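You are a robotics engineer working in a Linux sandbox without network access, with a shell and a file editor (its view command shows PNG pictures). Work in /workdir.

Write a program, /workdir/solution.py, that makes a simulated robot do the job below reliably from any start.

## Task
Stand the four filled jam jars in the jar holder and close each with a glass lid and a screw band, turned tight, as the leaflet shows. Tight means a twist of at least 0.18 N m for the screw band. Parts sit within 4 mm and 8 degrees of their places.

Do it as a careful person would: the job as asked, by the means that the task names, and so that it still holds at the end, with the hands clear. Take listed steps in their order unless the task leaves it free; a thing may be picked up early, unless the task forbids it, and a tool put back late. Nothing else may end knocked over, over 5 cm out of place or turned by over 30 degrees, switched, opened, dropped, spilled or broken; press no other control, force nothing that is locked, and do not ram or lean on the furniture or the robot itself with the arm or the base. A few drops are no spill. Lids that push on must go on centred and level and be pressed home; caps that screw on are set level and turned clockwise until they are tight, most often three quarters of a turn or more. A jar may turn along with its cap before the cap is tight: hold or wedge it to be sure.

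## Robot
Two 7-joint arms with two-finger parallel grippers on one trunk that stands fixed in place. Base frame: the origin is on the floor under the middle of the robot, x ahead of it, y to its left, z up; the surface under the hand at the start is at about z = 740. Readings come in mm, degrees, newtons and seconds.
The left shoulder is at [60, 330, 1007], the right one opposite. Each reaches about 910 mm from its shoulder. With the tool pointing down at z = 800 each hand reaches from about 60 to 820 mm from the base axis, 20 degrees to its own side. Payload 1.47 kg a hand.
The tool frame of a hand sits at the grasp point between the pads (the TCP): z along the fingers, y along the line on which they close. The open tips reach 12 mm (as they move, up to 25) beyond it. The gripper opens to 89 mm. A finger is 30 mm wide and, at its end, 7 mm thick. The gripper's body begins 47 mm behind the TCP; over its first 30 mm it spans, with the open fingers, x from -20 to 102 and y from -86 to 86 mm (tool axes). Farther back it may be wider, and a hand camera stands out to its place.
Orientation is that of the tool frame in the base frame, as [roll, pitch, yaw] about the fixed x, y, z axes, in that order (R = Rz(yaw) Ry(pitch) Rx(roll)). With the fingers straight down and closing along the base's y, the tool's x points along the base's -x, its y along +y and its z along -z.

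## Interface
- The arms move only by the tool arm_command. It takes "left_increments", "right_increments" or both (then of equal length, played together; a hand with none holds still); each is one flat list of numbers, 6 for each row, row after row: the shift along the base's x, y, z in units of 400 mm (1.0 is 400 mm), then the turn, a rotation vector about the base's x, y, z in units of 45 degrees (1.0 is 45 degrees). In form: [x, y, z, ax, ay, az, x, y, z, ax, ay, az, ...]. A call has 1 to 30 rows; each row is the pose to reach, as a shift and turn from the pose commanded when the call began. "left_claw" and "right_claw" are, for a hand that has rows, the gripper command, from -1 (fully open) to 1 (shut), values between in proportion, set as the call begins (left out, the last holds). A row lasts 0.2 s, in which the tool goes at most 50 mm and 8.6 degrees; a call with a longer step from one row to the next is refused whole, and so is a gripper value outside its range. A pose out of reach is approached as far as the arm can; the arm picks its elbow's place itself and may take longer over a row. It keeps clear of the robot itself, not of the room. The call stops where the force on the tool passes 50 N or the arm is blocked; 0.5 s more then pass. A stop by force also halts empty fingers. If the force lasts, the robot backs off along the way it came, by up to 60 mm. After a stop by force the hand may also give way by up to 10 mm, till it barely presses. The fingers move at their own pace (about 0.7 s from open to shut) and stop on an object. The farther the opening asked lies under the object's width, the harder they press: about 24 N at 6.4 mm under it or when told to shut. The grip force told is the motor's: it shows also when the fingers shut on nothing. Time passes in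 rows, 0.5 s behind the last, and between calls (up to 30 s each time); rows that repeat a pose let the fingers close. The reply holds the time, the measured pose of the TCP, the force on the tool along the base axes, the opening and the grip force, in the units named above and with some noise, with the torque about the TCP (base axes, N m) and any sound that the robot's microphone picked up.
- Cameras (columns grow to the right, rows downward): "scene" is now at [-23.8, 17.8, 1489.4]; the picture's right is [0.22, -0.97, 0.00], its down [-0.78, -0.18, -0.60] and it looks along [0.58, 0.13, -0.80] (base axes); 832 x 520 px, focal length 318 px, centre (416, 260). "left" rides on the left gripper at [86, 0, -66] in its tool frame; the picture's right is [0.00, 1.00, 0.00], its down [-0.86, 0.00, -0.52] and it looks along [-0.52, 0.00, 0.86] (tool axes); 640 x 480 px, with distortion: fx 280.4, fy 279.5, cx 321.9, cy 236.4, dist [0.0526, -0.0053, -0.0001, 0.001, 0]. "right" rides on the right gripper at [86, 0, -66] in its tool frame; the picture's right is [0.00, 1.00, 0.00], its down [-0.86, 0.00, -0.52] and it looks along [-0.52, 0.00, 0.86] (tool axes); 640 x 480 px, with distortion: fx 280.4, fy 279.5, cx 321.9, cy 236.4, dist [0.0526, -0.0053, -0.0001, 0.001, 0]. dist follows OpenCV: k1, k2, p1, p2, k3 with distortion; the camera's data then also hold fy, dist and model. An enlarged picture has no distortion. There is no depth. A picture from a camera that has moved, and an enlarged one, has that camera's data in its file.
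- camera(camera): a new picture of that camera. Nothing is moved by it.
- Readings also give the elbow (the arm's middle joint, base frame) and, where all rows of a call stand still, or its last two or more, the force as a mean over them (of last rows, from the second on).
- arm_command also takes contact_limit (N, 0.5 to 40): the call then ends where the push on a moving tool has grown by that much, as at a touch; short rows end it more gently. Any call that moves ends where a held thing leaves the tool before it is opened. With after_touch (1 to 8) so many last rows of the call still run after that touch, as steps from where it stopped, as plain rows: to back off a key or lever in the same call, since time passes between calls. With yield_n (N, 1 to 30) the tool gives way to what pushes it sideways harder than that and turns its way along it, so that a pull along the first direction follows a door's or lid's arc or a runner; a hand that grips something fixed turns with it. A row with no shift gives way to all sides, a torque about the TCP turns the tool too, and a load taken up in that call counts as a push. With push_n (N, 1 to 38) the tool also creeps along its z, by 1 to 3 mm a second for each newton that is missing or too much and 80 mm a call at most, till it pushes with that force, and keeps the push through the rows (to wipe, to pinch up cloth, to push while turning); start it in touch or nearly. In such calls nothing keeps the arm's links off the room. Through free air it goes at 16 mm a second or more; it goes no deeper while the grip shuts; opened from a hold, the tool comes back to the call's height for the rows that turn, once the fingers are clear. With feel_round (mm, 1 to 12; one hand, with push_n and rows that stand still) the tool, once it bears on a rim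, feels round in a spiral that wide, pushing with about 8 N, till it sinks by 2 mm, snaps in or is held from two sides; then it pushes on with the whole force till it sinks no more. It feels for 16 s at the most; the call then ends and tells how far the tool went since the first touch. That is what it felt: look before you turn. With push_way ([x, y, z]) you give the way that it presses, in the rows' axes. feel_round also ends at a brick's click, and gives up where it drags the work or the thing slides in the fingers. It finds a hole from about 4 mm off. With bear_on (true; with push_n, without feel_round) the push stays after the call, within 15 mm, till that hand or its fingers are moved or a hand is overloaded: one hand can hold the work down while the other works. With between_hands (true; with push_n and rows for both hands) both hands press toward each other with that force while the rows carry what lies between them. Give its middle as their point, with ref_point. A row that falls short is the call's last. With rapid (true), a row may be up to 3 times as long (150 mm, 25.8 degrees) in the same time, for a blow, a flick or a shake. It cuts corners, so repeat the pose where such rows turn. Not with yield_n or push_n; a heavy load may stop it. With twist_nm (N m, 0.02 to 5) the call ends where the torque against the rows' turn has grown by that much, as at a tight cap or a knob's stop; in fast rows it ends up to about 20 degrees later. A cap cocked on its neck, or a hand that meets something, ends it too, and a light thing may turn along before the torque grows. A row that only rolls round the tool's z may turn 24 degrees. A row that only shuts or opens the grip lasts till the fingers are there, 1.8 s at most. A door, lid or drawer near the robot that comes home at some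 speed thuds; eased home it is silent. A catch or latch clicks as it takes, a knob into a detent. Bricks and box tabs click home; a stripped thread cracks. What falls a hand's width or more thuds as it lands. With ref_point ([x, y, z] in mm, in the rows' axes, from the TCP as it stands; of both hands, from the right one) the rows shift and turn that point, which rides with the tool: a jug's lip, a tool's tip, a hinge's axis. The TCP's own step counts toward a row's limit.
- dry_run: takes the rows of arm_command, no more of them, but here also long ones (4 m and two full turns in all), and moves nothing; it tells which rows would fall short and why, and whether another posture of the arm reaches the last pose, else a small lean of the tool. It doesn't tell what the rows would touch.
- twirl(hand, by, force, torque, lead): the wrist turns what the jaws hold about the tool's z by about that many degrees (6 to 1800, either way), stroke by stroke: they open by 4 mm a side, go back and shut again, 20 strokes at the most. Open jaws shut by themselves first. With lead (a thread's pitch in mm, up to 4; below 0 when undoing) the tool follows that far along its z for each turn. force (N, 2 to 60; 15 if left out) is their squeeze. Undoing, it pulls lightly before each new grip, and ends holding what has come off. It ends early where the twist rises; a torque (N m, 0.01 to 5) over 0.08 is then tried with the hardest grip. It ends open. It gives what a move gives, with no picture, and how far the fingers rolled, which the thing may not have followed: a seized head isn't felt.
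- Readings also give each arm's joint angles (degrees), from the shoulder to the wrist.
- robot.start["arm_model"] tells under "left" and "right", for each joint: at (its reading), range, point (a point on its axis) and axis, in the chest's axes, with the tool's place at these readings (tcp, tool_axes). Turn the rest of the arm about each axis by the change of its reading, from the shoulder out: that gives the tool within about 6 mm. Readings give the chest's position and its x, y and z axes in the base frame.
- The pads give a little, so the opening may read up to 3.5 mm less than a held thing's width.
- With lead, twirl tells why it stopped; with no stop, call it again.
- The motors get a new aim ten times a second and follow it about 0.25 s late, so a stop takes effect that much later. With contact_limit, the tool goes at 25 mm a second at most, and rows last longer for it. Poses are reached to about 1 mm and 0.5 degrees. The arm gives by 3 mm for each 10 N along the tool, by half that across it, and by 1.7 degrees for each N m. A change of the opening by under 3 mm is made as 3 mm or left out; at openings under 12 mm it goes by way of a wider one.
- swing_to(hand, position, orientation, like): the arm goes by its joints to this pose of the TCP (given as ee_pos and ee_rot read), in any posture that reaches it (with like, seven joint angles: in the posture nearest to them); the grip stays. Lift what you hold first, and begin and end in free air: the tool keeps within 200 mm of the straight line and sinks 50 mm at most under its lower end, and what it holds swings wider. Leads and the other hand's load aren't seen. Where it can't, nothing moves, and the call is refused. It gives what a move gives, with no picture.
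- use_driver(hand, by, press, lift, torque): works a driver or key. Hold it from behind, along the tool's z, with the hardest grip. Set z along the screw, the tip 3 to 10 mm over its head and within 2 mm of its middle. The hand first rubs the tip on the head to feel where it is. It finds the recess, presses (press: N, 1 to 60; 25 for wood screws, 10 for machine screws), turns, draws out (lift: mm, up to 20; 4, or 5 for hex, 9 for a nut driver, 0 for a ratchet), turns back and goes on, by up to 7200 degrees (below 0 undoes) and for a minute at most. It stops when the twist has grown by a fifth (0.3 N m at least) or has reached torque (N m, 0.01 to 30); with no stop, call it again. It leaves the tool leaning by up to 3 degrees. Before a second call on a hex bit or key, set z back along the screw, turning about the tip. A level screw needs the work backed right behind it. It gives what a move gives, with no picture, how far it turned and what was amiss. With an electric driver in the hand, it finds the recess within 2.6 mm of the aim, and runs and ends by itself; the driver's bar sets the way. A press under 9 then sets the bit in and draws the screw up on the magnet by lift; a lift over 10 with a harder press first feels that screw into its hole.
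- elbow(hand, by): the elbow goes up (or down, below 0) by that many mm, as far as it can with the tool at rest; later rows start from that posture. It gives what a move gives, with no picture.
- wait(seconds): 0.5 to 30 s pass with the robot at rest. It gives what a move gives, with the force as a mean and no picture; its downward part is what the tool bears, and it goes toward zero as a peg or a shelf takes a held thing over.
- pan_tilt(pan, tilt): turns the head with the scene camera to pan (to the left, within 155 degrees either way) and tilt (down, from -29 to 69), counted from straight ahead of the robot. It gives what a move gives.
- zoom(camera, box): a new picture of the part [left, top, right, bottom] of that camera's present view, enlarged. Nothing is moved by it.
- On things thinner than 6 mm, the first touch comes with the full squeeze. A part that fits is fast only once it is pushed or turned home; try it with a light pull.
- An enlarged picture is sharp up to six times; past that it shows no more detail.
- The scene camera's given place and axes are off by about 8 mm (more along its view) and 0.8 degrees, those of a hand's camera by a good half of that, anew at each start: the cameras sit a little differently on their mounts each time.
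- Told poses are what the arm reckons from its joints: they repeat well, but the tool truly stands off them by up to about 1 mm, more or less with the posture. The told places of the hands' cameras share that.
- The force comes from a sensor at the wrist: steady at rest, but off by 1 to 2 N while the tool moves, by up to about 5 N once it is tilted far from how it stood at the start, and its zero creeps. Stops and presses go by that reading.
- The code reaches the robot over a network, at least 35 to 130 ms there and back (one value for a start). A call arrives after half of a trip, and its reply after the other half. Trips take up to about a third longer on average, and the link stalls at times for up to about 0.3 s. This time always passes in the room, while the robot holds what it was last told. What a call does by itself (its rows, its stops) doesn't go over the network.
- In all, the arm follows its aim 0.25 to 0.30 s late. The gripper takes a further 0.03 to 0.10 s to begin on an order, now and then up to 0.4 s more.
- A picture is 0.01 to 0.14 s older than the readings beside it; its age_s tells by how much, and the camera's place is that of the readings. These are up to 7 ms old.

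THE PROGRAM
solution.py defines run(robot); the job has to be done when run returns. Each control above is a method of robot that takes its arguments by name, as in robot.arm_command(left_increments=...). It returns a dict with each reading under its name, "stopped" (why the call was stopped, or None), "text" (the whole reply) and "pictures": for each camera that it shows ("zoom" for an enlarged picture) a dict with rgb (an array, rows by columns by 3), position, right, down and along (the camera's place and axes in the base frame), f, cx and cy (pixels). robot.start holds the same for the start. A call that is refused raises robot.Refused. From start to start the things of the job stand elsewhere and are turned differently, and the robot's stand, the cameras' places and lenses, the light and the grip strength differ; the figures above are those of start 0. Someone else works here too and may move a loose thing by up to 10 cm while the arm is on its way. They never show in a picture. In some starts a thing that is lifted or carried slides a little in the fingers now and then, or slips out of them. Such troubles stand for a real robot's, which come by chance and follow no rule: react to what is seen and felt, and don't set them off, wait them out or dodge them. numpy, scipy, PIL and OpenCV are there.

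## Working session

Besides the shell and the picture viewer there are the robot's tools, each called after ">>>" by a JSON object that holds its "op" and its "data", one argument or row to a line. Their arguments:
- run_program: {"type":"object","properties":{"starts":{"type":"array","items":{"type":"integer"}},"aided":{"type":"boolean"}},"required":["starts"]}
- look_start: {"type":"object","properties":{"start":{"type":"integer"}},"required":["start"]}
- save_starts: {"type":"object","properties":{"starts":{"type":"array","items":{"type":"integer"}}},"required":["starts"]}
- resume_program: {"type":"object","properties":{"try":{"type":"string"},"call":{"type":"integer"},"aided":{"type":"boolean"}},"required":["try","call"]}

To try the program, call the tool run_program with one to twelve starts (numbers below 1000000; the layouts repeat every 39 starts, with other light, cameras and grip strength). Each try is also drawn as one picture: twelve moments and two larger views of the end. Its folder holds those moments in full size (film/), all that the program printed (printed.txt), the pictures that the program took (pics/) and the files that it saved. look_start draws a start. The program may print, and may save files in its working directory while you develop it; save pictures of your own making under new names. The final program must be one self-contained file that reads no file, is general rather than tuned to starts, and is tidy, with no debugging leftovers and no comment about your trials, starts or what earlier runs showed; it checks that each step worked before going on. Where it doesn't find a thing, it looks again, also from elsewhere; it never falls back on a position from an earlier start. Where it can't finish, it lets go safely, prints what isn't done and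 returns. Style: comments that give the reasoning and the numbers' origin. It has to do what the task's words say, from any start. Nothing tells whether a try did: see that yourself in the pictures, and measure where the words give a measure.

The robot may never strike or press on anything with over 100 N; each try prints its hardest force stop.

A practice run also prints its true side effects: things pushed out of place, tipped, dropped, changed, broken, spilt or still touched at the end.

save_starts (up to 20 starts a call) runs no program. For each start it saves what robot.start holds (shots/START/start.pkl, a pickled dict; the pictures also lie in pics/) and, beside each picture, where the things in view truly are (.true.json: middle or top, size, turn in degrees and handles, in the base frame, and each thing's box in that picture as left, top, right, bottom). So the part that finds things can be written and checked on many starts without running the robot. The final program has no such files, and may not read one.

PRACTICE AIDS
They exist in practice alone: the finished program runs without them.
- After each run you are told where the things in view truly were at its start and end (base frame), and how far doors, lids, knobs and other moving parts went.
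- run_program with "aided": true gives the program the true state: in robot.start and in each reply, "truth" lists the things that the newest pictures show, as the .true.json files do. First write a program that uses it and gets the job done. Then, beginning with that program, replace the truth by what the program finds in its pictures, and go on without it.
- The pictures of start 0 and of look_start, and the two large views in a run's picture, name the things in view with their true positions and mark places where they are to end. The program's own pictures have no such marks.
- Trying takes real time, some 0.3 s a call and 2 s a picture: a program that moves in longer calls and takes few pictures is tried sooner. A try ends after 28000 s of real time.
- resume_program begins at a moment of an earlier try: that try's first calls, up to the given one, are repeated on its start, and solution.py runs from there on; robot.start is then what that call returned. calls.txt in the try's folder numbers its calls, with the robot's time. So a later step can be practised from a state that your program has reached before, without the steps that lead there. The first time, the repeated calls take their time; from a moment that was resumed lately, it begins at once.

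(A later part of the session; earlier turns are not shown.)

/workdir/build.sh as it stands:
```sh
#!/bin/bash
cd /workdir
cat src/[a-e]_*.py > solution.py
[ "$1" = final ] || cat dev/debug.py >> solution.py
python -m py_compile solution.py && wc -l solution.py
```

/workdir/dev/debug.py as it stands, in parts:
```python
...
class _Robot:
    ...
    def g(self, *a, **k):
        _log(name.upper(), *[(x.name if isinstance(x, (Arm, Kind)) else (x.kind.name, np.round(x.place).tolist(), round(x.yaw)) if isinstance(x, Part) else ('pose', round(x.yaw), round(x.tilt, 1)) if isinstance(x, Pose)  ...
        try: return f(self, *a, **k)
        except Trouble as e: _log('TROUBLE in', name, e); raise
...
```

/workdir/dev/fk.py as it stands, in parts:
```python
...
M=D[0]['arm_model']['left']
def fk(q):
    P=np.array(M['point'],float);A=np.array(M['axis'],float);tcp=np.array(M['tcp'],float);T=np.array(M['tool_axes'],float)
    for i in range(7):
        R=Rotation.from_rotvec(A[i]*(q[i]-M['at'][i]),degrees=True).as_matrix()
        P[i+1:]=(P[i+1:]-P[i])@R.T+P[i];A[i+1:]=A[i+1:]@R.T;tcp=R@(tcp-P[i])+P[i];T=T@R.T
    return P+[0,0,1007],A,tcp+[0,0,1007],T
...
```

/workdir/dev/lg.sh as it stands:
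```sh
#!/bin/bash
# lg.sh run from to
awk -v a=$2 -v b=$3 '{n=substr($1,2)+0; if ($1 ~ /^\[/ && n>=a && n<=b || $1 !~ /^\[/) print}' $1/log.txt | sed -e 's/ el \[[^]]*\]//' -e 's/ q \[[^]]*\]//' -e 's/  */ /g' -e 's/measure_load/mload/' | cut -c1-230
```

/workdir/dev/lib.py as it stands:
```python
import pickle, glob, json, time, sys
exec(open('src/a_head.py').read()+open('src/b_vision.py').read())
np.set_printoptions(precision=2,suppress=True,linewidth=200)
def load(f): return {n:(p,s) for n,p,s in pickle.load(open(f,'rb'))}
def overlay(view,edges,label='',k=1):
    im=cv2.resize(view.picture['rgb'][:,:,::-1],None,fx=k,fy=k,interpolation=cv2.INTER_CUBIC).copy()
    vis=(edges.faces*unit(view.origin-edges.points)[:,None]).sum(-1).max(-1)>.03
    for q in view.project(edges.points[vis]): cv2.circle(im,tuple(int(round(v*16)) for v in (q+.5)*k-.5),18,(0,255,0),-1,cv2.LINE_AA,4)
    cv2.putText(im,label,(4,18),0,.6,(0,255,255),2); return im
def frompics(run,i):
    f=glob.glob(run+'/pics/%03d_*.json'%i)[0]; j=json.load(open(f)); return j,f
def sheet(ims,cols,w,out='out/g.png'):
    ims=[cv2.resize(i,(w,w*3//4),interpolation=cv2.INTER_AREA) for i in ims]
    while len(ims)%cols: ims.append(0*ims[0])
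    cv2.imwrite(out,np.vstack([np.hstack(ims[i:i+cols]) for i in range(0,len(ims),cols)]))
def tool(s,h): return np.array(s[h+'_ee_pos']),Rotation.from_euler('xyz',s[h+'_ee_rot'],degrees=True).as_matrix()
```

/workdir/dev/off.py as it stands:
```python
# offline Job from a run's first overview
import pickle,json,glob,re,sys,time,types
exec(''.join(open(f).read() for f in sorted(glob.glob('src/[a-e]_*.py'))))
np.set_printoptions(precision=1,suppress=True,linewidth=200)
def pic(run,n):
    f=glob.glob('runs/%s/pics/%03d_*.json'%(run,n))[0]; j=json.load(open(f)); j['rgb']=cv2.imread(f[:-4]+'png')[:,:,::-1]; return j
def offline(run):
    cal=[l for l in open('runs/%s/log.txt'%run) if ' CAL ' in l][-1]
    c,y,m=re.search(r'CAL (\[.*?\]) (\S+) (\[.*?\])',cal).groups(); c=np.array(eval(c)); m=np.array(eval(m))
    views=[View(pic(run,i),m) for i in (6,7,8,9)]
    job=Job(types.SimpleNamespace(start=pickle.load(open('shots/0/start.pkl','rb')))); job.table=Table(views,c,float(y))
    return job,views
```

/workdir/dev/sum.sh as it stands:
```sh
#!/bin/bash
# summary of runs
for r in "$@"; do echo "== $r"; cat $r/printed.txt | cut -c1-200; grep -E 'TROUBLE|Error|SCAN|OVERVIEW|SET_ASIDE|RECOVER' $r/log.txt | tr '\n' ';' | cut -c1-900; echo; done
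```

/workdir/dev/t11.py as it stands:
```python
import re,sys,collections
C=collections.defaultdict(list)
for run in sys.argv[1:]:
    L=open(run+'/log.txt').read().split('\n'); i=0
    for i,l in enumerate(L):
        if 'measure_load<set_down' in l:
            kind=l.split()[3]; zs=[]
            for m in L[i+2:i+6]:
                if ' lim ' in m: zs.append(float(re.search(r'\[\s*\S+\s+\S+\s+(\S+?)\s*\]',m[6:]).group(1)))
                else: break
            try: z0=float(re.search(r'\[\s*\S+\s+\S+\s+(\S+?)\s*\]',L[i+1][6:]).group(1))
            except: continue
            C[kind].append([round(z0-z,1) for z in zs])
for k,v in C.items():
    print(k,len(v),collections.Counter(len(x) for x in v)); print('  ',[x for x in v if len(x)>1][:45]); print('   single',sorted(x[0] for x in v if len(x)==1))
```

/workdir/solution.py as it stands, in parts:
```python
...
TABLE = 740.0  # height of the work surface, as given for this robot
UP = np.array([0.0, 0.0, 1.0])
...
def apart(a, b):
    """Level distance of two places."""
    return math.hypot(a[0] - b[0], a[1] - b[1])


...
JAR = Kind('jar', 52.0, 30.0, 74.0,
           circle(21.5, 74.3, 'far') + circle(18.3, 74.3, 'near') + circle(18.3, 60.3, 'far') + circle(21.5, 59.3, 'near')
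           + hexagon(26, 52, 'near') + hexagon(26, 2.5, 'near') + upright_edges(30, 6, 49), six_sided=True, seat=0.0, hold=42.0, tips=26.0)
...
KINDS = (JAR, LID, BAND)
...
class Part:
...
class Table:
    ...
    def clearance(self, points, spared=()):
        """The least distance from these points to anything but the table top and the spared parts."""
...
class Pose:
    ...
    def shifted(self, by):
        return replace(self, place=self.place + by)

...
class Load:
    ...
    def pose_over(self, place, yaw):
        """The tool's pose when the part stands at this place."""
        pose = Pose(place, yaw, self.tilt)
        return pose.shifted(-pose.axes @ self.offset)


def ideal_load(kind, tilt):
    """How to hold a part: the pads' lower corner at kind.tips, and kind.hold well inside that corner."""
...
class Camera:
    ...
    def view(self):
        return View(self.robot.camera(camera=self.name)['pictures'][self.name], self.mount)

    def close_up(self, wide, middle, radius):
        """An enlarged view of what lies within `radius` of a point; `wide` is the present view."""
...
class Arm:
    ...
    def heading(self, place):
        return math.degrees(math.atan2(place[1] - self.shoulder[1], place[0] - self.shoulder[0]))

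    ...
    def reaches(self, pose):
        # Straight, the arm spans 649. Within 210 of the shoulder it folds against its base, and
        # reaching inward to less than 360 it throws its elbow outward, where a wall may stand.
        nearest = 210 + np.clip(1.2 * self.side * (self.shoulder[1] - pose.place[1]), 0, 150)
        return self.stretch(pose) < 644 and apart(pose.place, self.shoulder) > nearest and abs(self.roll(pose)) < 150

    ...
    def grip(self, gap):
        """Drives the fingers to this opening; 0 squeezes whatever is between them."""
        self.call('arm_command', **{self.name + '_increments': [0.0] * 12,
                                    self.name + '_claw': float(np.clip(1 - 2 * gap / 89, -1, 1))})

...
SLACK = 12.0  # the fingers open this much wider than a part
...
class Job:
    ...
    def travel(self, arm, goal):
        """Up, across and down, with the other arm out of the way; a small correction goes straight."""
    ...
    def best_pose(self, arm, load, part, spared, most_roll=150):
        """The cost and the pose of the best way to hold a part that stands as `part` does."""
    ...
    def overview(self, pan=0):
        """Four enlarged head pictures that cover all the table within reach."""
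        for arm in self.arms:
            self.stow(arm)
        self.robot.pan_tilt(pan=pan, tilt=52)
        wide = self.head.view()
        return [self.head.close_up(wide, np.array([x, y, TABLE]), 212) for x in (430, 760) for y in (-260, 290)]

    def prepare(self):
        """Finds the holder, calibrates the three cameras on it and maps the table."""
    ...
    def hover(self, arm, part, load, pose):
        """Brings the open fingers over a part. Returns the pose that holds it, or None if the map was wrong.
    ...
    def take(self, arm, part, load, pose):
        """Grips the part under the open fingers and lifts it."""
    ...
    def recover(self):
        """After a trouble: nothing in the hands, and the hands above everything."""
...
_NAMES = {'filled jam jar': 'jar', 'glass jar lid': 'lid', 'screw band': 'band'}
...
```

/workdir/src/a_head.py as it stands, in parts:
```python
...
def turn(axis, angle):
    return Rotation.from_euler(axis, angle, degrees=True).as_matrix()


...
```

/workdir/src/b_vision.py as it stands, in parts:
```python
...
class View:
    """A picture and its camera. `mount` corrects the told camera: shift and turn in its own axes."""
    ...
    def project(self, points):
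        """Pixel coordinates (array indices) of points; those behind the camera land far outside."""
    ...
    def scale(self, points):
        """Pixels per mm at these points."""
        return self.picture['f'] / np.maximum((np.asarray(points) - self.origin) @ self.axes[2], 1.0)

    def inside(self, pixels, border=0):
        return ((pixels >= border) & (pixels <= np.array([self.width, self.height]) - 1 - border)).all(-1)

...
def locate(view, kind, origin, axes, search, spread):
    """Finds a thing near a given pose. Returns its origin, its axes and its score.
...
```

```bash
cd /workdir && dev/sum.sh runs/020_start42 runs/020_start47 | cut -c1-700; for r in runs/020_start42 runs/020_start47 runs/017_start9 runs/019_start10; do n=$(grep -m1 'left the tool' $r/log.txt | sed 's/^\[\([0-9]*\)\].*/\1/'); echo $r; dev/lg.sh $r $((n-3)) $n | grep -v -e TROUBLE -e RECOVER| cut -c1-130; done; grep -h -o 'in row [0-9]* .\{0,60\}' runs/020_start47/log.txt | sort | uniq -c | sort -rn | head -3; python dev/t11.py runs/020_start* | cut -c1-700
```

```text
== runs/020_start42
Trying again: the right arm was stopped in row 5 (right hand): the held thing left the tool; the commanded pose is now the measured one.
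4 of 4 jars are closed tight.
[0] OVERVIEW ;[108] SCAN right jar [772.7, 21.2, 740.0];[111] OVERVIEW;[153] TROUBLE in take the right arm was stopped in row 5 (right hand): the held thing left the tool; the commanded pose is now the measured one;[153] RECOVER;[228] OVERVIEW;

== runs/020_start47
Trying again: the right arm was stopped in row 5 (right hand): the held thing left the tool; the commanded pose is now the measured one.
3 of 4 jars are closed tight.
[0] OVERVIEW ;[39] TROUBLE in take the right arm was stopped in row 5 (right hand): the held thing left the tool; the commanded pose is now the measured one;[39] RECOVER;[112] OVERVIEW;[120] SCAN left jar [700.0, 100.0, 740.0];[122] SCAN left jar [700.0, 350.0, 740.0];[124] SCAN left jar [400.0, 350.0, 740.0];[126] SCAN left jar [400.0, 100.0, 740.0];[128] SCAN right jar [700.0, -100.0, 740.0];[131] SCAN right jar [700.0, -350.0, 740.0];[133] SCAN right jar [400.0, -350.0, 740.0];[135] SCAN right jar [400.0, -100.0, 740.0];

runs/020_start42
[150] arm_c r [ 650.6 -242.2 784.2] [-180. 0.2 8.1] F [0.2, 0.1, 0.1] gap 56.1 t 198.0 
[151] arm_c r [ 650.7 -242.1 766.9] [-180. 0.2 8.1] F [0.0, 0.0, 0.5] gap 56.1 t 199.6 lim 4 
[152] arm_c r [ 650.8 -242.1 766.9] [180. -0.2 8. ] F [-0.3, 0.2, 0.6] gap 44.0 t 200.7 
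[153] arm_c r [ 650.3 -242.7 861.3] [180. 0. 8.1] F [0.3, 0.0, 0.3] gap 0.0 t 202.2 stopped in row 5 (right hand): the held thing 
runs/020_start47
[36] arm_c r [456. 142. 841.] [-179.8 0.3 39.1] F [-0.2, 0.2, 0.2] gap 64.0 t 65.8 
[37] arm_c r [455.8 141.6 788.7] [179.9 0. 39.1] F [-0.3, 0.3, 0.3] gap 64.0 t 69.2 lim 4 
[38] arm_c r [456. 141.6 789. ] [179.8 0. 39.1] F [-0.4, 0.3, 0.4] gap 51.9 t 71.0 
[39] arm_c r [455.7 141.6 899.9] [-179.7 0. 39.1] F [-1.1, 0.1, 0.4] gap 0.0 t 72.8 stopped in row 5 (right hand): the held thing 
[39] HOVER left ('jar', [616.0, 229.0, 740.0], -18) ('pose', -18, 15)
runs/017_start9
[90] arm_c l [347. 329.4 841. ] [179.6 -0.1 131.8] F [-0.3, 0.0, -0.3] gap 63.7 t 124.3 
[91] arm_c l [346.8 330.3 788.5] [-179.7 -0.2 131.9] F [-0.2, 0.0, 0.1] gap 63.7 t 127.8 lim 4 
[92] arm_c l [347. 330.2 788.6] [180. 0.1 131.9] F [0.0, 0.1, 0.0] gap 52.1 t 129.5 
[93] arm_c l [346.8 330.4 900.6] [180. 0.1 132. ] F [0.3, 0.0, 0.3] gap 28.1 t 131.2 stopped in row 5 (left hand): the held thing 
[93] PICK left ('jar', [414.0, 27.0, 740.0], -4) ('pose', 56, 0)
runs/019_start10
[59] arm_c l [647.1 294.7 841.2] [180. 0.1 134. ] F [-0.2, 0.1, 0.1] gap 63.6 t 84.7 
[60] arm_c l [647.4 294.5 787.8] [180. 0. 134.] F [-0.3, 0.0, 0.1] gap 63.6 t 88.1 lim 4 
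[61] arm_c l [647.3 294.9 788.9] [180. 0.1 134. ] F [-1.0, 0.2, 2.3] gap 52.0 t 89.9 
[62] arm_c l [647.8 294.4 879.7] [179.9 -0.3 134. ] F [-0.2, -0.3, -0.3] gap 0.0 t 91.2 stopped in row 5 (left hand): the held thi
      2 in row 8 (right hand): the force on the tool changed by as much as wa
      2 in row 5 (right hand): the held thing left the tool; the commanded po
      2 in row 13 (left hand): the force on the tool changed by as much as was
jar 50 Counter({1: 47, 3: 3})
   [[12.0, 12.1, 12.0], [11.7, 11.9, 11.9], [18.1, 18.2, 18.2]]
   single [23.2, 23.4, 23.5, 23.6, 23.7, 23.9, 23.9, 23.9, 24.0, 24.0, 24.0, 24.0, 24.0, 24.0, 24.0, 24.1, 24.1, 24.1, 24.1, 24.1, 24.2, 24.2, 24.3, 24.3, 24.3, 24.3, 24.3, 24.4, 24.4, 24.5, 24.5, 24.6, 24.6, 24.6, 24.6, 24.6, 24.7, 24.7, 24.8, 24.8, 24.8, 25.0, 25.0, 25.1, 25.1, 25.5, 25.6]
lid 47 Counter({1: 46, 2: 1})
   [[9.8, 10.7]]
   single [9.0, 9.0, 9.2, 9.2, 9.4, 9.4, 10.0, 10.1, 10.2, 10.3, 10.4, 10.5, 10.5, 10.6, 10.7, 10.7, 10.7, 10.7, 10.7, 10.8, 10.8, 10.9, 10.9, 10.9, 11.0, 11.2, 11.3, 11.4, 11.4, 11.5, 11.6, 11.6, 11.7, 11.7, 11.9, 11.9, 11.9, 11.9, 12.0, 12.1, 12.2, 12.3, 12.4, 12.5, 12.7, 12.7]
band 47 Counter({1: 46, 2: 1})
   [[17.2, 22.8]]
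   single [20.9, 21.1, 21.1, 21.1, 21.5, 21.5, 21.6, 21.6, 21.8, 21.9, 21.9, 21.9, 22.1, 22.2, 22.2, 22.2, 22.2, 22.3, 22.3, 22.3, 22.3, 22.4, 22.5, 22.6, 22.6, 22.6, 22.6, 22.7, 22.7, 22.7, 22.7, 22.8, 22.8, 22.8, 22.8, 22.8, 22.8, 22.9, 23.0, 23.0, 23.0, 23.1, 23.1, 23.2, 23.7, 23.8]
```

View /workdir/runs/020_start47/film.png

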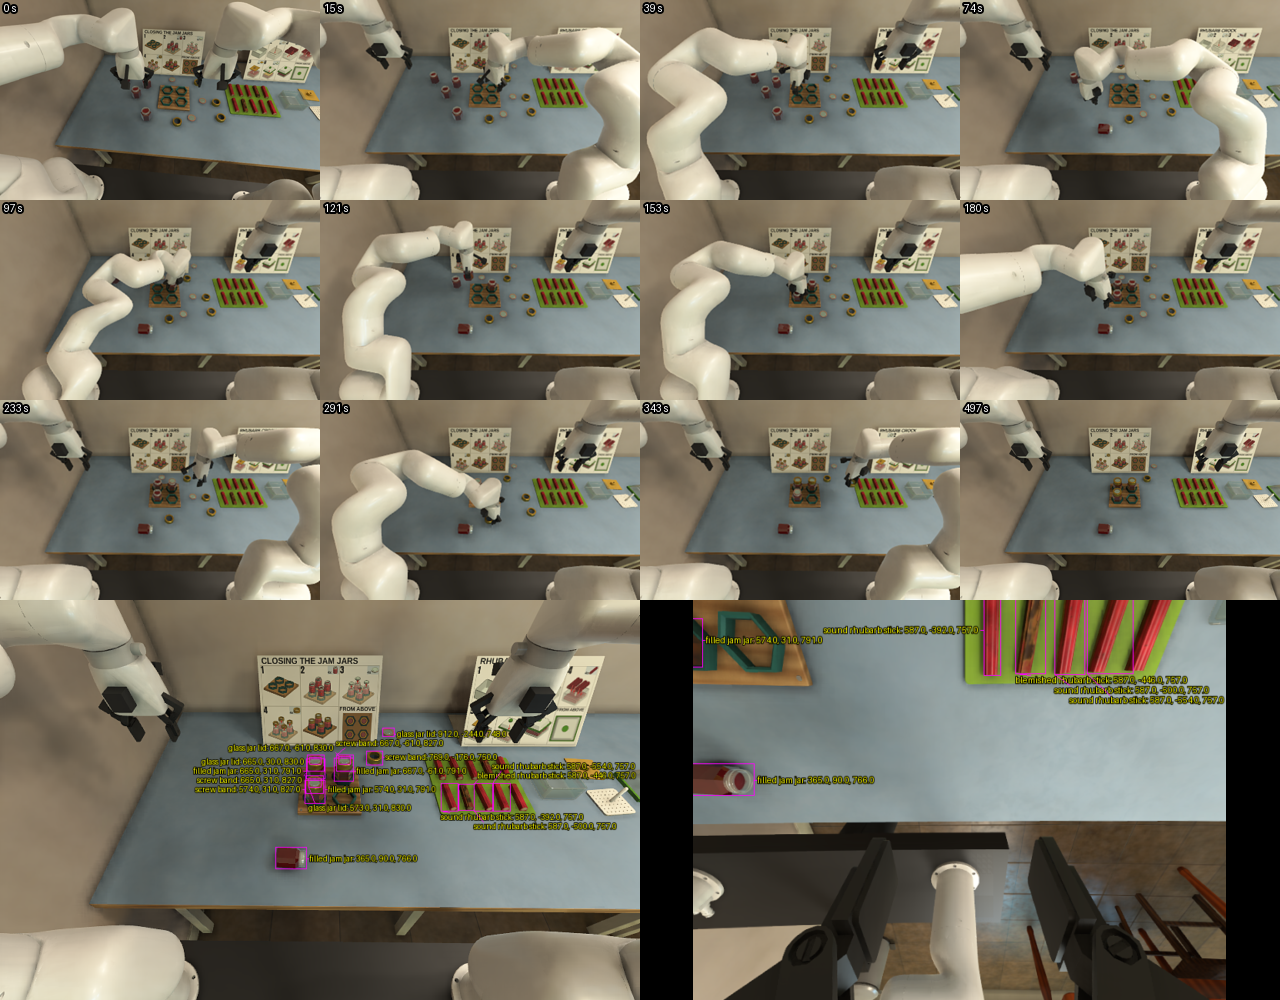

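```bash
cd /workdir && cat dev/fk.py; python - <<'EOF'
import pickle
s=pickle.load(open('shots/0/start.pkl','rb'))
for h in ('left','right'):
    m=s['arm_model'][h]; print(h, type(m), [ (j['range']) for j in (m['joints'] if isinstance(m,dict) and 'joints' in m else m)])
EOF
dev/lg.sh runs/020_start42 228 240 | grep FIT | cut -c1-200
```

```text
exec(open('dev/lib.py').read())
D=[pickle.load(open(f'shots/{s}/start.pkl','rb')) for s in range(20)]
M=D[0]['arm_model']['left']
def fk(q):
    P=np.array(M['point'],float);A=np.array(M['axis'],float);tcp=np.array(M['tcp'],float);T=np.array(M['tool_axes'],float)
    for i in range(7):
        R=Rotation.from_rotvec(A[i]*(q[i]-M['at'][i]),degrees=True).as_matrix()
        P[i+1:]=(P[i+1:]-P[i])@R.T+P[i];A[i+1:]=A[i+1:]@R.T;tcp=R@(tcp-P[i])+P[i];T=T@R.T
    return P+[0,0,1007],A,tcp+[0,0,1007],T
def ik(p,yaw,q0):
    def r(x):
        q=np.r_[x[0],x[1],0,x[2],0,x[3],x[4]];P,A,t,T=fk(q); return np.r_[t-p,100*(T.T-turn('xyz',[180,0,yaw])).ravel()]
    x=least_squares(r,q0).x; return np.r_[x[0],x[1],0,x[2],0,x[3],x[4]]
def side(q):
    P,A,t,T=fk(q); return (P[3]+50*A[3])[1]+40
if __name__=='__main__':
    print('contact',side([62.8,-27.4,-40.0,127.3,-16.3,74.6,-132.4]),side([58,-26,-36,127,-14,74,-133]))
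    for p in ((450,350,1100),(500,350,1100)):
        q=ik(p,0,[0,-15,110,90,0]);print(q)
        for s,d in enumerate(D):
            q0=np.array(d['left_joint angles']);y=[side(q0+(q-q0)*t) for t in np.linspace(0,1,40)]
            print(s,int(y[0]),int(max(y)-y[0]),end='; ')
        print()
[228] FIT#58 measure<put_on lid share 0.76 at [574.6 28.2 822.6] moved [-0.1 -0.9 0.6] [ 1.1 -0.1 0. ] 0.2s ('err', [-0.3, -1.9, 0.4], 'tilt', 0)
[237] FIT#59 collect<<lambda> lid share 0.72 at [ 654.8 -257.1 740. ] moved [-0.2 0.4 0. ] [0. 0. 0.] 0.1s ('err', [-2.2, -2.1, -0.2], 'tilt', 0)Traceback (most recent call last):
  File "<stdin>", line 4, in <module>
TypeError: string indices must be integers, not 'str'
```

```bash
cd /workdir && cat > dev/t12.py <<'EOF'
exec(open('dev/fk.py').read().split("if __name__")[0])
print(M['range'])
R=np.array(M['range'],float)
def ik7(p,A,q0):
    def r(q):
        P,_,t,T=fk(q); return np.r_[t-p,100*(T.T-A).ravel(),0.01*(q-q0)*[1,1,8,1,1,1,1]]
    f=least_squares(r,np.clip(q0,R[:,0]+1,R[:,1]-1),bounds=(R[:,0],R[:,1])); return f.x,np.abs(f.fun[:12]).max()
for p in ((480,0,1020),(480,60,1020),(520,100,1020),(480,60,1080)):
  for yaw,tilt in ((90,-90),(90,-180),(-90,-180),(0,-180),(180,-180)):
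    A=turn('xyz',[180,-tilt,yaw]); out=[]
    for q0 in ([-3,-11,0,107,0,84,-3],[-3,0,0,80,90,90,0],[-3,0,0,80,-90,90,0],[-3,0,0,80,170,90,0],[-3,0,0,80,-170,90,0],[-3,0,0,80,0,-80,0]):
        q,e=ik7(np.array(p,float),A,np.array(q0,float))
        if e<.5 and not any(np.abs(q-o).max()<15 for o in out): out.append(q)
    print(p,yaw,tilt,[(q.round().astype(int).tolist(),fk(q)[0][3].round().astype(int).tolist()) for q in out][:4])
EOF
python dev/t12.py
```

```text
[[-175.0, 175.0], [-116.0, 118.0], [-175.0, 175.0], [-3.0, 181.0], [-175.0, 175.0], [-95.0, 178.0], [-175.0, 175.0]]
(480, 0, 1020) 90 -90 [([12, 9, 0, 130, 100, 82, 40], [156, 309, 1288]), ([88, 93, -92, 137, -175, 139, 95], [122, 39, 993]), ([11, 38, 0, 110, -81, -85, -149], [278, 289, 1206])]
(480, 0, 1020) 90 -180 [([28, 66, 8, 97, 155, 162, 35], [311, 187, 1077]), ([40, 66, -2, 98, -175, 164, 55], [281, 145, 1081]), ([35, 66, 3, 98, 172, 164, 46], [295, 163, 1080])]
(480, 0, 1020) -90 -180 [([48, 66, -9, 97, -154, 162, -110], [258, 119, 1077]), ([36, 66, 2, 98, 175, 164, -132], [292, 158, 1081])]
(480, 0, 1020) 0 -180 [([27, 67, 10, 97, 151, 161, 122], [315, 193, 1075]), ([77, 80, -41, 92, -102, 138, -175], [158, 49, 1018])]
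(480, 0, 1020) 180 -180 [([30, 66, 6, 98, 160, 163, -52], [307, 179, 1078]), ([43, 66, -4, 98, -167, 163, -29], [273, 135, 1080]), ([36, 66, 2, 98, 175, 164, -42], [292, 158, 1081])]
(480, 60, 1020) 90 -90 [([3, 8, 0, 132, 93, 88, 40], [152, 324, 1290]), ([80, 97, -91, 139, -167, 149, 101], [164, 53, 975]), ([3, 37, 0, 112, -87, -89, -149], [278, 318, 1210])]
(480, 60, 1020) 90 -180 [([20, 64, 9, 105, 146, 166, 33], [325, 223, 1090]), ([36, 63, -2, 107, -172, 169, 64], [292, 166, 1095]), ([28, 63, 3, 107, 166, 169, 46], [310, 195, 1095])]
(480, 60, 1020) -90 -180 [([45, 64, -9, 105, -145, 166, -98], [267, 133, 1090]), ([31, 63, 1, 107, 175, 169, -126], [303, 183, 1096]), ([39, 63, -4, 106, -162, 168, -109], [284, 154, 1094])]
(480, 60, 1020) 0 -180 [([19, 64, 10, 105, 142, 165, 120], [328, 229, 1089]), ([55, 66, -18, 103, -125, 160, -175], [238, 102, 1079])]
(480, 60, 1020) 180 -180 [([23, 63, 7, 105, 151, 167, -54], [321, 215, 1092]), ([40, 63, -5, 106, -160, 168, -18], [282, 151, 1094]), ([31, 63, 1, 107, 175, 169, -36], [303, 183, 1096])]
(520, 100, 1020) 90 -90 [([-3, 14, 0, 124, 88, 92, 42], [182, 335, 1278]), ([68, 92, -92, 131, -175, 153, 95], [218, 78, 999]), ([-1, 43, -1, 100, -91, -91, -143], [298, 337, 1186])]
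(520, 100, 1020) 90 -180 [([15, 65, 9, 102, 150, 164, 42], [335, 247, 1085]), ([29, 64, -2, 103, -174, 167, 68], [311, 194, 1089]), ([22, 64, 3, 103, 168, 167, 55], [324, 219, 1089])]
(520, 100, 1020) -90 -180 [([20, 64, 5, 103, 162, 166, -129], [328, 228, 1088]), ([35, 64, -6, 102, -156, 165, -100], [297, 169, 1087])]
(520, 100, 1020) 0 -180 [([14, 65, 10, 101, 146, 164, 129], [337, 254, 1083]), ([45, 67, -15, 100, -134, 160, -175], [273, 134, 1077])]
(520, 100, 1020) 180 -180 [([17, 64, 7, 102, 155, 165, -44], [332, 239, 1086]), ([33, 64, -4, 103, -164, 166, -15], [304, 179, 1088]), ([25, 64, 1, 103, 175, 167, -30], [319, 209, 1090])]
(480, 60, 1080) 90 -90 [([4, 1, 0, 131, 92, 87, 48], [116, 326, 1299]), ([78, 94, -99, 138, -168, 148, 108], [172, 54, 994]), ([3, 30, 0, 111, -88, -88, -140], [250, 320, 1236])]
(480, 60, 1080) 90 -180 [([22, 53, 8, 113, 156, 164, 40], [303, 224, 1143]), ([35, 52, -2, 114, -175, 166, 61], [277, 181, 1146]), ([29, 52, 3, 113, 171, 165, 51], [289, 200, 1145]), ([-3, 113, 91, 74, -112, -95, -162], [332, 289, 894])]
(480, 60, 1080) -90 -180 [([27, 52, 4, 113, 167, 165, -132], [293, 206, 1145]), ([41, 52, -6, 113, -162, 165, -109], [264, 162, 1144]), ([-3, 113, 91, 74, -112, -95, 18], [332, 290, 894])]
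(480, 60, 1080) 0 -180 [([20, 53, 10, 112, 152, 163, 127], [306, 231, 1141]), ([61, 58, -25, 109, -125, 154, -175], [211, 101, 1122]), ([-3, 113, 91, 74, -112, -95, -72], [332, 290, 894])]
(480, 60, 1080) 180 -180 [([24, 53, 6, 113, 161, 165, -47], [299, 216, 1144]), ([38, 52, -4, 113, -168, 165, -24], [270, 171, 1145]), ([-3, 113, 91, 74, -112, -95, 108], [332, 290, 894])]
```

```bash
cd /workdir && ls runs/020_start47/pics | sed -n '1,200p' | grep png | tr '\n' ' ' | cut -c1-1500; dev/lg.sh runs/020_start47 112 137 | cut -c1-200 | grep -v arm_c
```

```text
000_left.png 000_right.png 000_scene.png 005_scene.png 006_zoom.png 007_zoom.png 008_zoom.png 009_zoom.png 010_scene.png 011_zoom.png 014_right.png 015_zoom.png 017_right.png 018_zoom.png 021_right.png 022_zoom.png 026_left.png 027_zoom.png 029_left.png 030_zoom.png 033_left.png 034_zoom.png 041_right.png 042_zoom.png 053_left.png 054_zoom.png 061_left.png 062_zoom.png 064_left.png 065_zoom.png 069_left.png 070_zoom.png 076_left.png 077_zoom.png 082_left.png 083_zoom.png 089_left.png 090_zoom.png 093_left.png 094_zoom.png 097_left.png 098_zoom.png 104_left.png 105_zoom.png 110_left.png 111_zoom.png 117_left.png 118_zoom.png 120_left.png 121_zoom.png 124_left.png 125_zoom.png 131_left.png 132_zoom.png 136_scene.png 137_zoom.png 138_zoom.png 139_zoom.png 140_zoom.png 143_left.png 145_left.png 147_left.png 150_left.png 153_right.png 156_right.png 158_right.png 160_right.png 165_right.png 166_zoom.png 171_right.png 172_zoom.png 175_right.png 176_zoom.png 179_right.png 180_zoom.png 185_right.png 186_zoom.png 191_right.png 192_zoom.png 197_right.png 198_zoom.png 200_right.png 201_zoom.png 205_right.png 206_zoom.png 211_right.png 212_zoom.png 216_right.png 217_zoom.png 223_right.png 224_zoom.png 226_right.png 227_zoom.png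 230_right.png 231_zoom.png 237_right.png 238_zoom.png 244_left.png 245_zoom.png 251_left.png 
[112] FIT#34 measure<put_on jar share 0.80 at [573.7 29. 753.9] moved [-0.4 -0.4 -0.1] [0.3 0.2 0. ] 0.2s ('err', [-0.1, -2.1, -0.1], 'tilt', 0)
[112] OVERVIEW
[114] swing l [ 480.2 350.2 1099.3] [179.9 -0.1 -0.1] F [0.5, 0.2, -0.1] gap 63.6 t 159.1 
[120] FIT#35 collect<<lambda> jar share 0.45 at [357.8 100.7 740. ] moved [0.3 3.2 0. ] [ 0. 0. -6.5] 2.6s ('err', [-7.2, 10.7, 11.0], 'tilt', 90)
[120] FIT#36 collect<<lambda> jar share 0.78 at [679.2 -64.2 740. ] moved [14.2 0.8 0. ] [ 0. 0. -30.4] 2.7s ('err', [13.2, -3.2, -14.0], 'tilt', 0)
[120] FIT#37 collect<<lambda> jar share 0.80 at [679.8 29.3 740. ] moved [-2.7 -0.7 0. ] [ 0. 0. -30.] 2.6s ('err', [13.8, -0.7, -14.0], 'tilt', 0)
[120] SCAN left jar [700.0, 100.0, 740.0]
[122] FIT#38 collect<scan jar share 0.74 at [565.9 26.7 740. ] moved [5.9 4.2 0. ] [ 0. 0. 29.3] 2.2s ('err', [-8.1, -4.3, -14.0], 'tilt', 0)
[122] SCAN left jar [700.0, 350.0, 740.0]
[124] SCAN left jar [400.0, 350.0, 740.0]
[126] SCAN left jar [400.0, 100.0, 740.0]
[128] FIT#39 collect<scan jar share 0.48 at [369.1 81. 740. ] moved [-3.4 -9. 0. ] [ 0. 0. -32.3] 2.4s ('err', [4.1, -9.0, 11.0], 'tilt', 90)
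[128] SCAN right jar [700.0, -100.0, 740.0]
[129] swing l [ 479.9 349.9 1099.9] [-180. 0. -0.2] F [0.0, 0.2, -0.1] gap 63.6 t 185.0 
[131] FIT#40 collect<scan jar share 0.69 at [565.5 39.3 740. ] moved [ 5.5 -3.2 0. ] [ 0. 0. 28.] 2.4s ('err', [-8.5, 8.3, -14.0], 'tilt', 0)
[131] FIT#41 collect<scan jar share 0.71 at [662.9 39.1 740. ] moved [7.9 1.6 0. ] [ 0. 0. 28.] 3.4s ('err', [-3.1, 9.1, -14.0], 'tilt', 0)
[131] SCAN right jar [700.0, -350.0, 740.0]
[133] SCAN right jar [400.0, -350.0, 740.0]
[135] FIT#42 collect<scan jar share 0.45 at [ 224.8 -499.3 740. ] moved [-27.7 0.7 0. ] [0. 0. 0.] 1.7s ('err', [-140.2, -589.3, 11.0], 'tilt', 90)
[135] SCAN right jar [400.0, -100.0, 740.0]
[137] FIT#43 collect<scan jar share 0.40 at [371.7 102.1 740. ] moved [14.2 27.1 0. ] [ 0. 0. -23.7] 3.2s ('err', [6.7, 12.1, 11.0], 'tilt', 90)
[137] HOVER right ('lid', [472.0, -125.0, 740.0], 0) ('pose', 26, 0)
```

```bash
cd /workdir && python - <<'EOF'
import cv2,numpy as np
r='runs/020_start47/pics/'
import json,glob
exec(open('dev/off.py').read())
ims=[]
for n in (137,138,150,160):
    p=pic('runs/020_start47'[5:],n); v=View(p); c=v.project(np.array([365,90,766.])); s=float(v.scale(np.array([365,90,766.])))*75
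    print(n,c,s)
    if v.inside(c):
        im=cv2.copyMakeBorder(p['rgb'][:,:,::-1].copy(),300,300,300,300,0)[int(c[1]-s)+300:int(c[1]+s)+300,int(c[0]-s)+300:int(c[0]+s)+300]
        ims.append(cv2.resize(im,(400,400),interpolation=cv2.INTER_CUBIC))
cv2.imwrite('out/g.png',np.hstack(ims))
EOF
```

```text
137 [-32.5 297.4] 97.75107683493626
138 [641.2 301. ] 98.31664789506443
150 [348.1 190.9] 73.06673091072588
160 [102.5  74.2] 89.39173451632503
```

View /workdir/out/g.png

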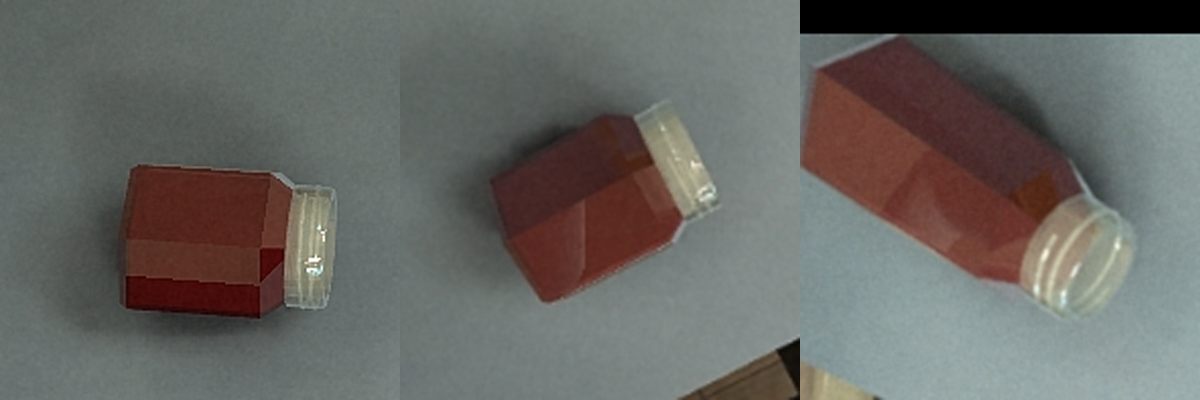

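```bash
cd /workdir && cat > dev/x1.py <<'EOF'

def _work(self):
    self.prepare()
    res=[]
    for rnd in range(3):
      for part in list(self.table.loose):
        kind=part.kind
        if kind is JAR: continue
        load=ideal_load(kind,[0,15,30][rnd])
        cost,pose,arm=min(((c+8*a.parked,p,a) for a in self.arms for c,p in [self.best_pose(a,load,part,[part])]),key=lambda w:w[0])
        if pose is None or self.table.clearance(part.place,[part])<40: continue
        try:
            pose=self.hover(arm,part,load,pose)
            if not pose: continue
            self.take(arm,part,load,pose)
        except Trouble as e:
            self.recover(); continue
        arm.grip(kind.width+4); arm.load=None
        self.robot.wait(seconds=3); arm.camera.view()
        tr=[x for x in _ST['truth'] if _NAMES.get(x['name'])==kind.name]
        if not tr: res.append((kind.name,'gone')); continue
        t=min(tr,key=lambda x:apart(x['centre'],part.place))
        res.append((kind.name,rnd,round(apart(t['centre'],part.place)),t['tilt']))
        if t['tilt']<5: self.table.loose.append(Part(kind,np.r_[t['centre'][:2],TABLE]))
    print(res)
Job.work=_work
EOF
./build.sh; cat dev/x1.py >> solution.py
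```

```text
1121 solution.py
```

>>> {"op": "run_program", "data": {
  "starts": [6,14],
  "aided": true
}}

```text
start 6: the program ran to its end; ended at 244 s after 185 calls; force stops 0; side effects: none; picture: runs/021_start6/film.png
truly, at the start (base frame, mm): filled jam jar middle [725.0, 110.0, 777.0], turned -133.0 degrees; glass jar lid middle [415.0, 16.0, 748.0], turned 23.0 degrees; filled jam jar middle [479.0, 243.0, 777.0], turned -89.0 degrees; glass jar lid middle [596.0, -134.0, 748.0], turned -173.0 degrees; filled jam jar middle [590.0, 228.0, 777.0], turned 178.0 degrees; glass jar lid middle [354.0, -77.0, 748.0], turned -167.0 degrees; filled jam jar middle [288.0, 255.0, 777.0], turned -22.0 degrees; glass jar lid middle [730.0, -51.0, 748.0], turned 169.0 degrees; screw band middle [436.0, -114.0, 750.0], turned -15.0 degrees; screw band middle [777.0, -314.0, 750.0], turned 151.0 degrees; screw band middle [505.0, -229.0, 750.0], turned -89.0 degrees; screw band middle [618.0, -244.0, 750.0], turned -86.0 degrees; sound rhubarb stick middle [537.0, -342.0, 757.0], turned 3.0 degrees; blemished rhubarb stick middle [537.0, -396.0, 757.0], turned -2.0 degrees; sound rhubarb stick middle [537.0, -450.0, 757.0], turned 4.0 degrees; sound rhubarb stick middle [663.0, -342.0, 757.0], turned 0.0 degrees
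truly, at the end (base frame, mm): filled jam jar middle [725.0, 110.0, 777.0], turned -133.0 degrees; glass jar lid middle [415.0, 17.0, 748.0], turned 23.0 degrees; filled jam jar middle [479.0, 243.0, 777.0], turned -89.0 degrees; glass jar lid middle [558.0, -166.0, 748.0], turned 66.0 degrees; filled jam jar middle [590.0, 228.0, 777.0], turned 178.0 degrees; glass jar lid middle [449.0, 24.0, 754.0], turned -107.0 degrees; filled jam jar middle [288.0, 255.0, 777.0], turned -22.0 degrees; glass jar lid middle [693.0, -61.0, 748.0], turned 173.0 degrees; screw band middle [485.0, -96.0, 750.0], turned 175.0 degrees; screw band middle [777.0, -314.0, 750.0], turned 151.0 degrees; screw band middle [507.0, -225.0, 750.0], turned -94.0 degrees; screw band middle [617.0, -262.0, 750.0], turned -74.0 degrees; sound rhubarb stick middle [537.0, -342.0, 757.0], turned 3.0 degrees; blemished rhubarb stick middle [537.0, -396.0, 757.0], turned -2.0 degrees; sound rhubarb stick middle [537.0, -450.0, 757.0], turned 4.0 degrees; sound rhubarb stick middle [537.0, -504.0, 757.0], turned -3.0 degrees
[('band', 0, 2, 0), ('band', 0, 22, 0), ('band', 0, 1, 0), ('lid', 0, 112, 0), ('lid', 0, 49, 180), ('lid', 1, 38, 0), ('band', 1, 4, 0), ('band', 1, 53, 180), ('band', 1, 3, 0), ('band', 2, 1, 0), ('band', 2, 20, 0)]
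0 of 4 jars are closed tight.

start 14: the program ran to its end; ended at 333 s after 242 calls; force stops 0; side effects: none; picture: runs/021_start14/film.png
truly, at the start (base frame, mm): filled jam jar middle [479.0, 291.0, 777.0], turned 6.0 degrees; glass jar lid middle [401.0, -120.0, 748.0], turned -155.0 degrees; filled jam jar middle [728.0, 392.0, 777.0], turned -73.0 degrees; glass jar lid middle [593.0, -131.0, 748.0], turned -101.0 degrees; filled jam jar middle [709.0, -52.0, 777.0], turned -44.0 degrees; glass jar lid middle [680.0, 206.0, 748.0], turned 175.0 degrees; filled jam jar middle [590.0, 272.0, 777.0], turned 78.0 degrees; glass jar lid middle [756.0, -222.0, 748.0], turned 177.0 degrees; screw band middle [395.0, 55.0, 750.0], turned 110.0 degrees; screw band middle [678.0, -137.0, 750.0], turned 1.0 degrees; screw band middle [516.0, -194.0, 750.0], turned 82.0 degrees; screw band middle [677.0, -237.0, 750.0], turned -60.0 degrees; sound rhubarb stick middle [537.0, -342.0, 757.0], turned 3.0 degrees; sound rhubarb stick middle [663.0, -342.0, 757.0], turned 0.0 degrees; blemished rhubarb stick middle [537.0, -396.0, 757.0], turned -2.0 degrees; sound rhubarb stick middle [663.0, -396.0, 757.0], turned 3.0 degrees
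truly, at the end (base frame, mm): filled jam jar middle [479.0, 291.0, 777.0], turned 6.0 degrees; glass jar lid middle [314.0, -93.0, 748.0], turned -159.0 degrees; filled jam jar middle [728.0, 392.0, 777.0], turned -73.0 degrees; glass jar lid middle [605.0, -39.0, 780.0], turned -102.0 degrees; filled jam jar middle [709.0, -52.0, 777.0], turned -44.0 degrees; glass jar lid middle [773.0, 311.0, 748.0], turned 103.0 degrees; filled jam jar middle [590.0, 272.0, 777.0], turned 78.0 degrees; glass jar lid middle [698.0, -203.0, 748.0], turned -164.0 degrees; screw band middle [368.0, 30.0, 750.0], turned 98.0 degrees; screw band middle [703.0, -143.0, 750.0], turned 10.0 degrees; screw band middle [564.0, -151.0, 750.0], turned 155.0 degrees; screw band middle [644.0, -252.0, 750.0], turned -63.0 degrees; sound rhubarb stick middle [537.0, -342.0, 757.0], turned 3.0 degrees; blemished rhubarb stick middle [537.0, -396.0, 757.0], turned -2.0 degrees; sound rhubarb stick middle [537.0, -450.0, 757.0], turned 4.0 degrees; sound rhubarb stick middle [537.0, -504.0, 757.0], turned -3.0 degrees
[('band', 0, 7, 0), ('band', 0, 22, 0), ('band', 0, 0, 0), ('band', 0, 8, 0), ('lid', 0, 93, 0), ('lid', 0, 140, 180), ('lid', 1, 61, 0), ('band', 1, 1, 0), ('band', 1, 78, 180), ('band', 1, 16, 0), ('lid', 1, 13, 0), ('band', 2, 25, 0), ('band', 2, 25, 0), ('lid', 2, 14, 0)]
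0 of 4 jars are closed tight.
```

```bash
cd /workdir && cat > dev/x2.py <<'EOF'

def _work(self):
    self.prepare()
    out=[]
    views=self.overview()
    tr=[(_NAMES[x['name']],x) for x in self.robot.r.camera(camera='scene')['truth'] if x['name'] in _NAMES]
    out.append(('over',[(v.picture,v.mount) for v in views],tr))
    for name,t in tr:
        if t['tilt']<5: continue
        print(name,t['centre'],t['tilt'])
        kind={k.name:k for k in KINDS}[name]
        place=np.r_[t['centre'][:2],t['centre'][2]-kind.height/2]
        arm=self.arms[int(place[1]<0)]
        arm.grip(kind.width+SLACK)
        for tilt in (0,30):
            load=ideal_load(kind,tilt)
            pose=load.pose_over(place,arm.heading(place)).shifted((kind.height - kind.tips + 15) * UP)
            if not arm.reaches(pose): continue
            self.travel(arm,pose)
            v=arm.camera.close_up(arm.camera.view(), place + kind.height/2 * UP, kind.radius + kind.height / 4 + 16)
            out.append((name,[(v.picture,v.mount)],t))
    _pk.dump(out,open('fallen.pkl','wb'))
Job.work=_work
EOF
./build.sh; cat dev/x2.py >> solution.py
```

```text
1121 solution.py
```

>>> {"op": "resume_program", "data": {
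  "try": "runs/021_start6",
  "call": 185,
  "aided": true
}}

```text
start 6: the program ran to its end; ended at 332 s after 70 calls; force stops 0; side effects: none; picture: runs/022_start6/film.png
truly, at the start (base frame, mm): filled jam jar middle [725.0, 110.0, 777.0], turned -133.0 degrees; glass jar lid middle [415.0, 16.0, 748.0], turned 23.0 degrees; filled jam jar middle [479.0, 243.0, 777.0], turned -89.0 degrees; glass jar lid middle [596.0, -134.0, 748.0], turned -173.0 degrees; filled jam jar middle [590.0, 228.0, 777.0], turned 178.0 degrees; glass jar lid middle [354.0, -77.0, 748.0], turned -167.0 degrees; filled jam jar middle [288.0, 255.0, 777.0], turned -22.0 degrees; glass jar lid middle [730.0, -51.0, 748.0], turned 169.0 degrees; screw band middle [436.0, -114.0, 750.0], turned -15.0 degrees; screw band middle [777.0, -314.0, 750.0], turned 151.0 degrees; screw band middle [505.0, -229.0, 750.0], turned -89.0 degrees; screw band middle [618.0, -244.0, 750.0], turned -86.0 degrees; sound rhubarb stick middle [537.0, -342.0, 757.0], turned 3.0 degrees; blemished rhubarb stick middle [537.0, -396.0, 757.0], turned -2.0 degrees; sound rhubarb stick middle [537.0, -450.0, 757.0], turned 4.0 degrees; sound rhubarb stick middle [663.0, -342.0, 757.0], turned 0.0 degrees
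truly, at the end (base frame, mm): filled jam jar middle [725.0, 110.0, 777.0], turned -133.0 degrees; glass jar lid middle [415.0, 17.0, 748.0], turned 23.0 degrees; filled jam jar middle [479.0, 243.0, 777.0], turned -89.0 degrees; glass jar lid middle [558.0, -166.0, 748.0], turned 66.0 degrees; filled jam jar middle [590.0, 228.0, 777.0], turned 178.0 degrees; glass jar lid middle [449.0, 24.0, 754.0], turned -107.0 degrees; filled jam jar middle [288.0, 255.0, 777.0], turned -22.0 degrees; glass jar lid middle [693.0, -61.0, 748.0], turned 173.0 degrees; screw band middle [485.0, -96.0, 750.0], turned 175.0 degrees; screw band middle [777.0, -314.0, 750.0], turned 151.0 degrees; screw band middle [507.0, -225.0, 750.0], turned -94.0 degrees; screw band middle [617.0, -262.0, 750.0], turned -74.0 degrees; sound rhubarb stick middle [537.0, -342.0, 757.0], turned 3.0 degrees; blemished rhubarb stick middle [537.0, -396.0, 757.0], turned -2.0 degrees; sound rhubarb stick middle [537.0, -450.0, 757.0], turned 4.0 degrees; sound rhubarb stick middle [537.0, -504.0, 757.0], turned -3.0 degrees
lid [558.0, -166.0, 748.0] 180
lid [449.0, 24.0, 754.0] 29
band [485.0, -96.0, 750.0] 180
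0 of 4 jars are closed tight.
```

>>> {"op": "resume_program", "data": {
  "try": "runs/021_start14",
  "call": 242,
  "aided": true
}}

```text
start 14: the program ran to its end; ended at 409 s after 60 calls; force stops 0; side effects: none; picture: runs/023_start14/film.png
truly, at the start (base frame, mm): filled jam jar middle [479.0, 291.0, 777.0], turned 6.0 degrees; glass jar lid middle [401.0, -120.0, 748.0], turned -155.0 degrees; filled jam jar middle [728.0, 392.0, 777.0], turned -73.0 degrees; glass jar lid middle [593.0, -131.0, 748.0], turned -101.0 degrees; filled jam jar middle [709.0, -52.0, 777.0], turned -44.0 degrees; glass jar lid middle [680.0, 206.0, 748.0], turned 175.0 degrees; filled jam jar middle [590.0, 272.0, 777.0], turned 78.0 degrees; glass jar lid middle [756.0, -222.0, 748.0], turned 177.0 degrees; screw band middle [395.0, 55.0, 750.0], turned 110.0 degrees; screw band middle [678.0, -137.0, 750.0], turned 1.0 degrees; screw band middle [516.0, -194.0, 750.0], turned 82.0 degrees; screw band middle [677.0, -237.0, 750.0], turned -60.0 degrees; sound rhubarb stick middle [537.0, -342.0, 757.0], turned 3.0 degrees; sound rhubarb stick middle [663.0, -342.0, 757.0], turned 0.0 degrees; blemished rhubarb stick middle [537.0, -396.0, 757.0], turned -2.0 degrees; sound rhubarb stick middle [663.0, -396.0, 757.0], turned 3.0 degrees
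truly, at the end (base frame, mm): filled jam jar middle [479.0, 291.0, 777.0], turned 6.0 degrees; glass jar lid middle [314.0, -93.0, 748.0], turned -159.0 degrees; filled jam jar middle [728.0, 392.0, 777.0], turned -73.0 degrees; glass jar lid middle [605.0, -39.0, 780.0], turned -102.0 degrees; filled jam jar middle [709.0, -52.0, 777.0], turned -44.0 degrees; glass jar lid middle [773.0, 311.0, 748.0], turned 103.0 degrees; filled jam jar middle [590.0, 272.0, 777.0], turned 78.0 degrees; glass jar lid middle [698.0, -203.0, 748.0], turned -164.0 degrees; screw band middle [368.0, 30.0, 750.0], turned 98.0 degrees; screw band middle [703.0, -143.0, 750.0], turned 10.0 degrees; screw band middle [564.0, -151.0, 750.0], turned 155.0 degrees; screw band middle [644.0, -252.0, 750.0], turned -63.0 degrees; sound rhubarb stick middle [537.0, -342.0, 757.0], turned 3.0 degrees; blemished rhubarb stick middle [537.0, -396.0, 757.0], turned -2.0 degrees; sound rhubarb stick middle [537.0, -450.0, 757.0], turned 4.0 degrees; sound rhubarb stick middle [537.0, -504.0, 757.0], turned -3.0 degrees
lid [773.0, 311.0, 748.0] 180
band [564.0, -151.0, 750.0] 180
0 of 4 jars are closed tight.
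```

```bash
cd /workdir && cat > dev/t13.py <<'EOF'
exec(open('dev/lib.py').read())
ims=[]
K={k.name:k for k in KINDS}
for r in ('022_start6','023_start14'):
    for name,vs,t in pickle.load(open(f'runs/{r}/fallen.pkl','rb'))[1:]:
        v=View(*vs[0]); k=K[name]; place=np.array(t['centre'])-k.height/2*UP
        p,A,s=locate(v,k,place,np.eye(3),(7,7,0,0,0,0),(5,5,.7,0,0,0))
        im=v.picture['rgb'][:,:,::-1].copy(); cv2.putText(im,'%s upright-fit %.2f'%(name,s),(4,24),0,.8,(0,255,255),2); ims.append(im[:,:])
sheet(ims,4,400)
EOF
python dev/t13.py
```

```text
(no output)
```

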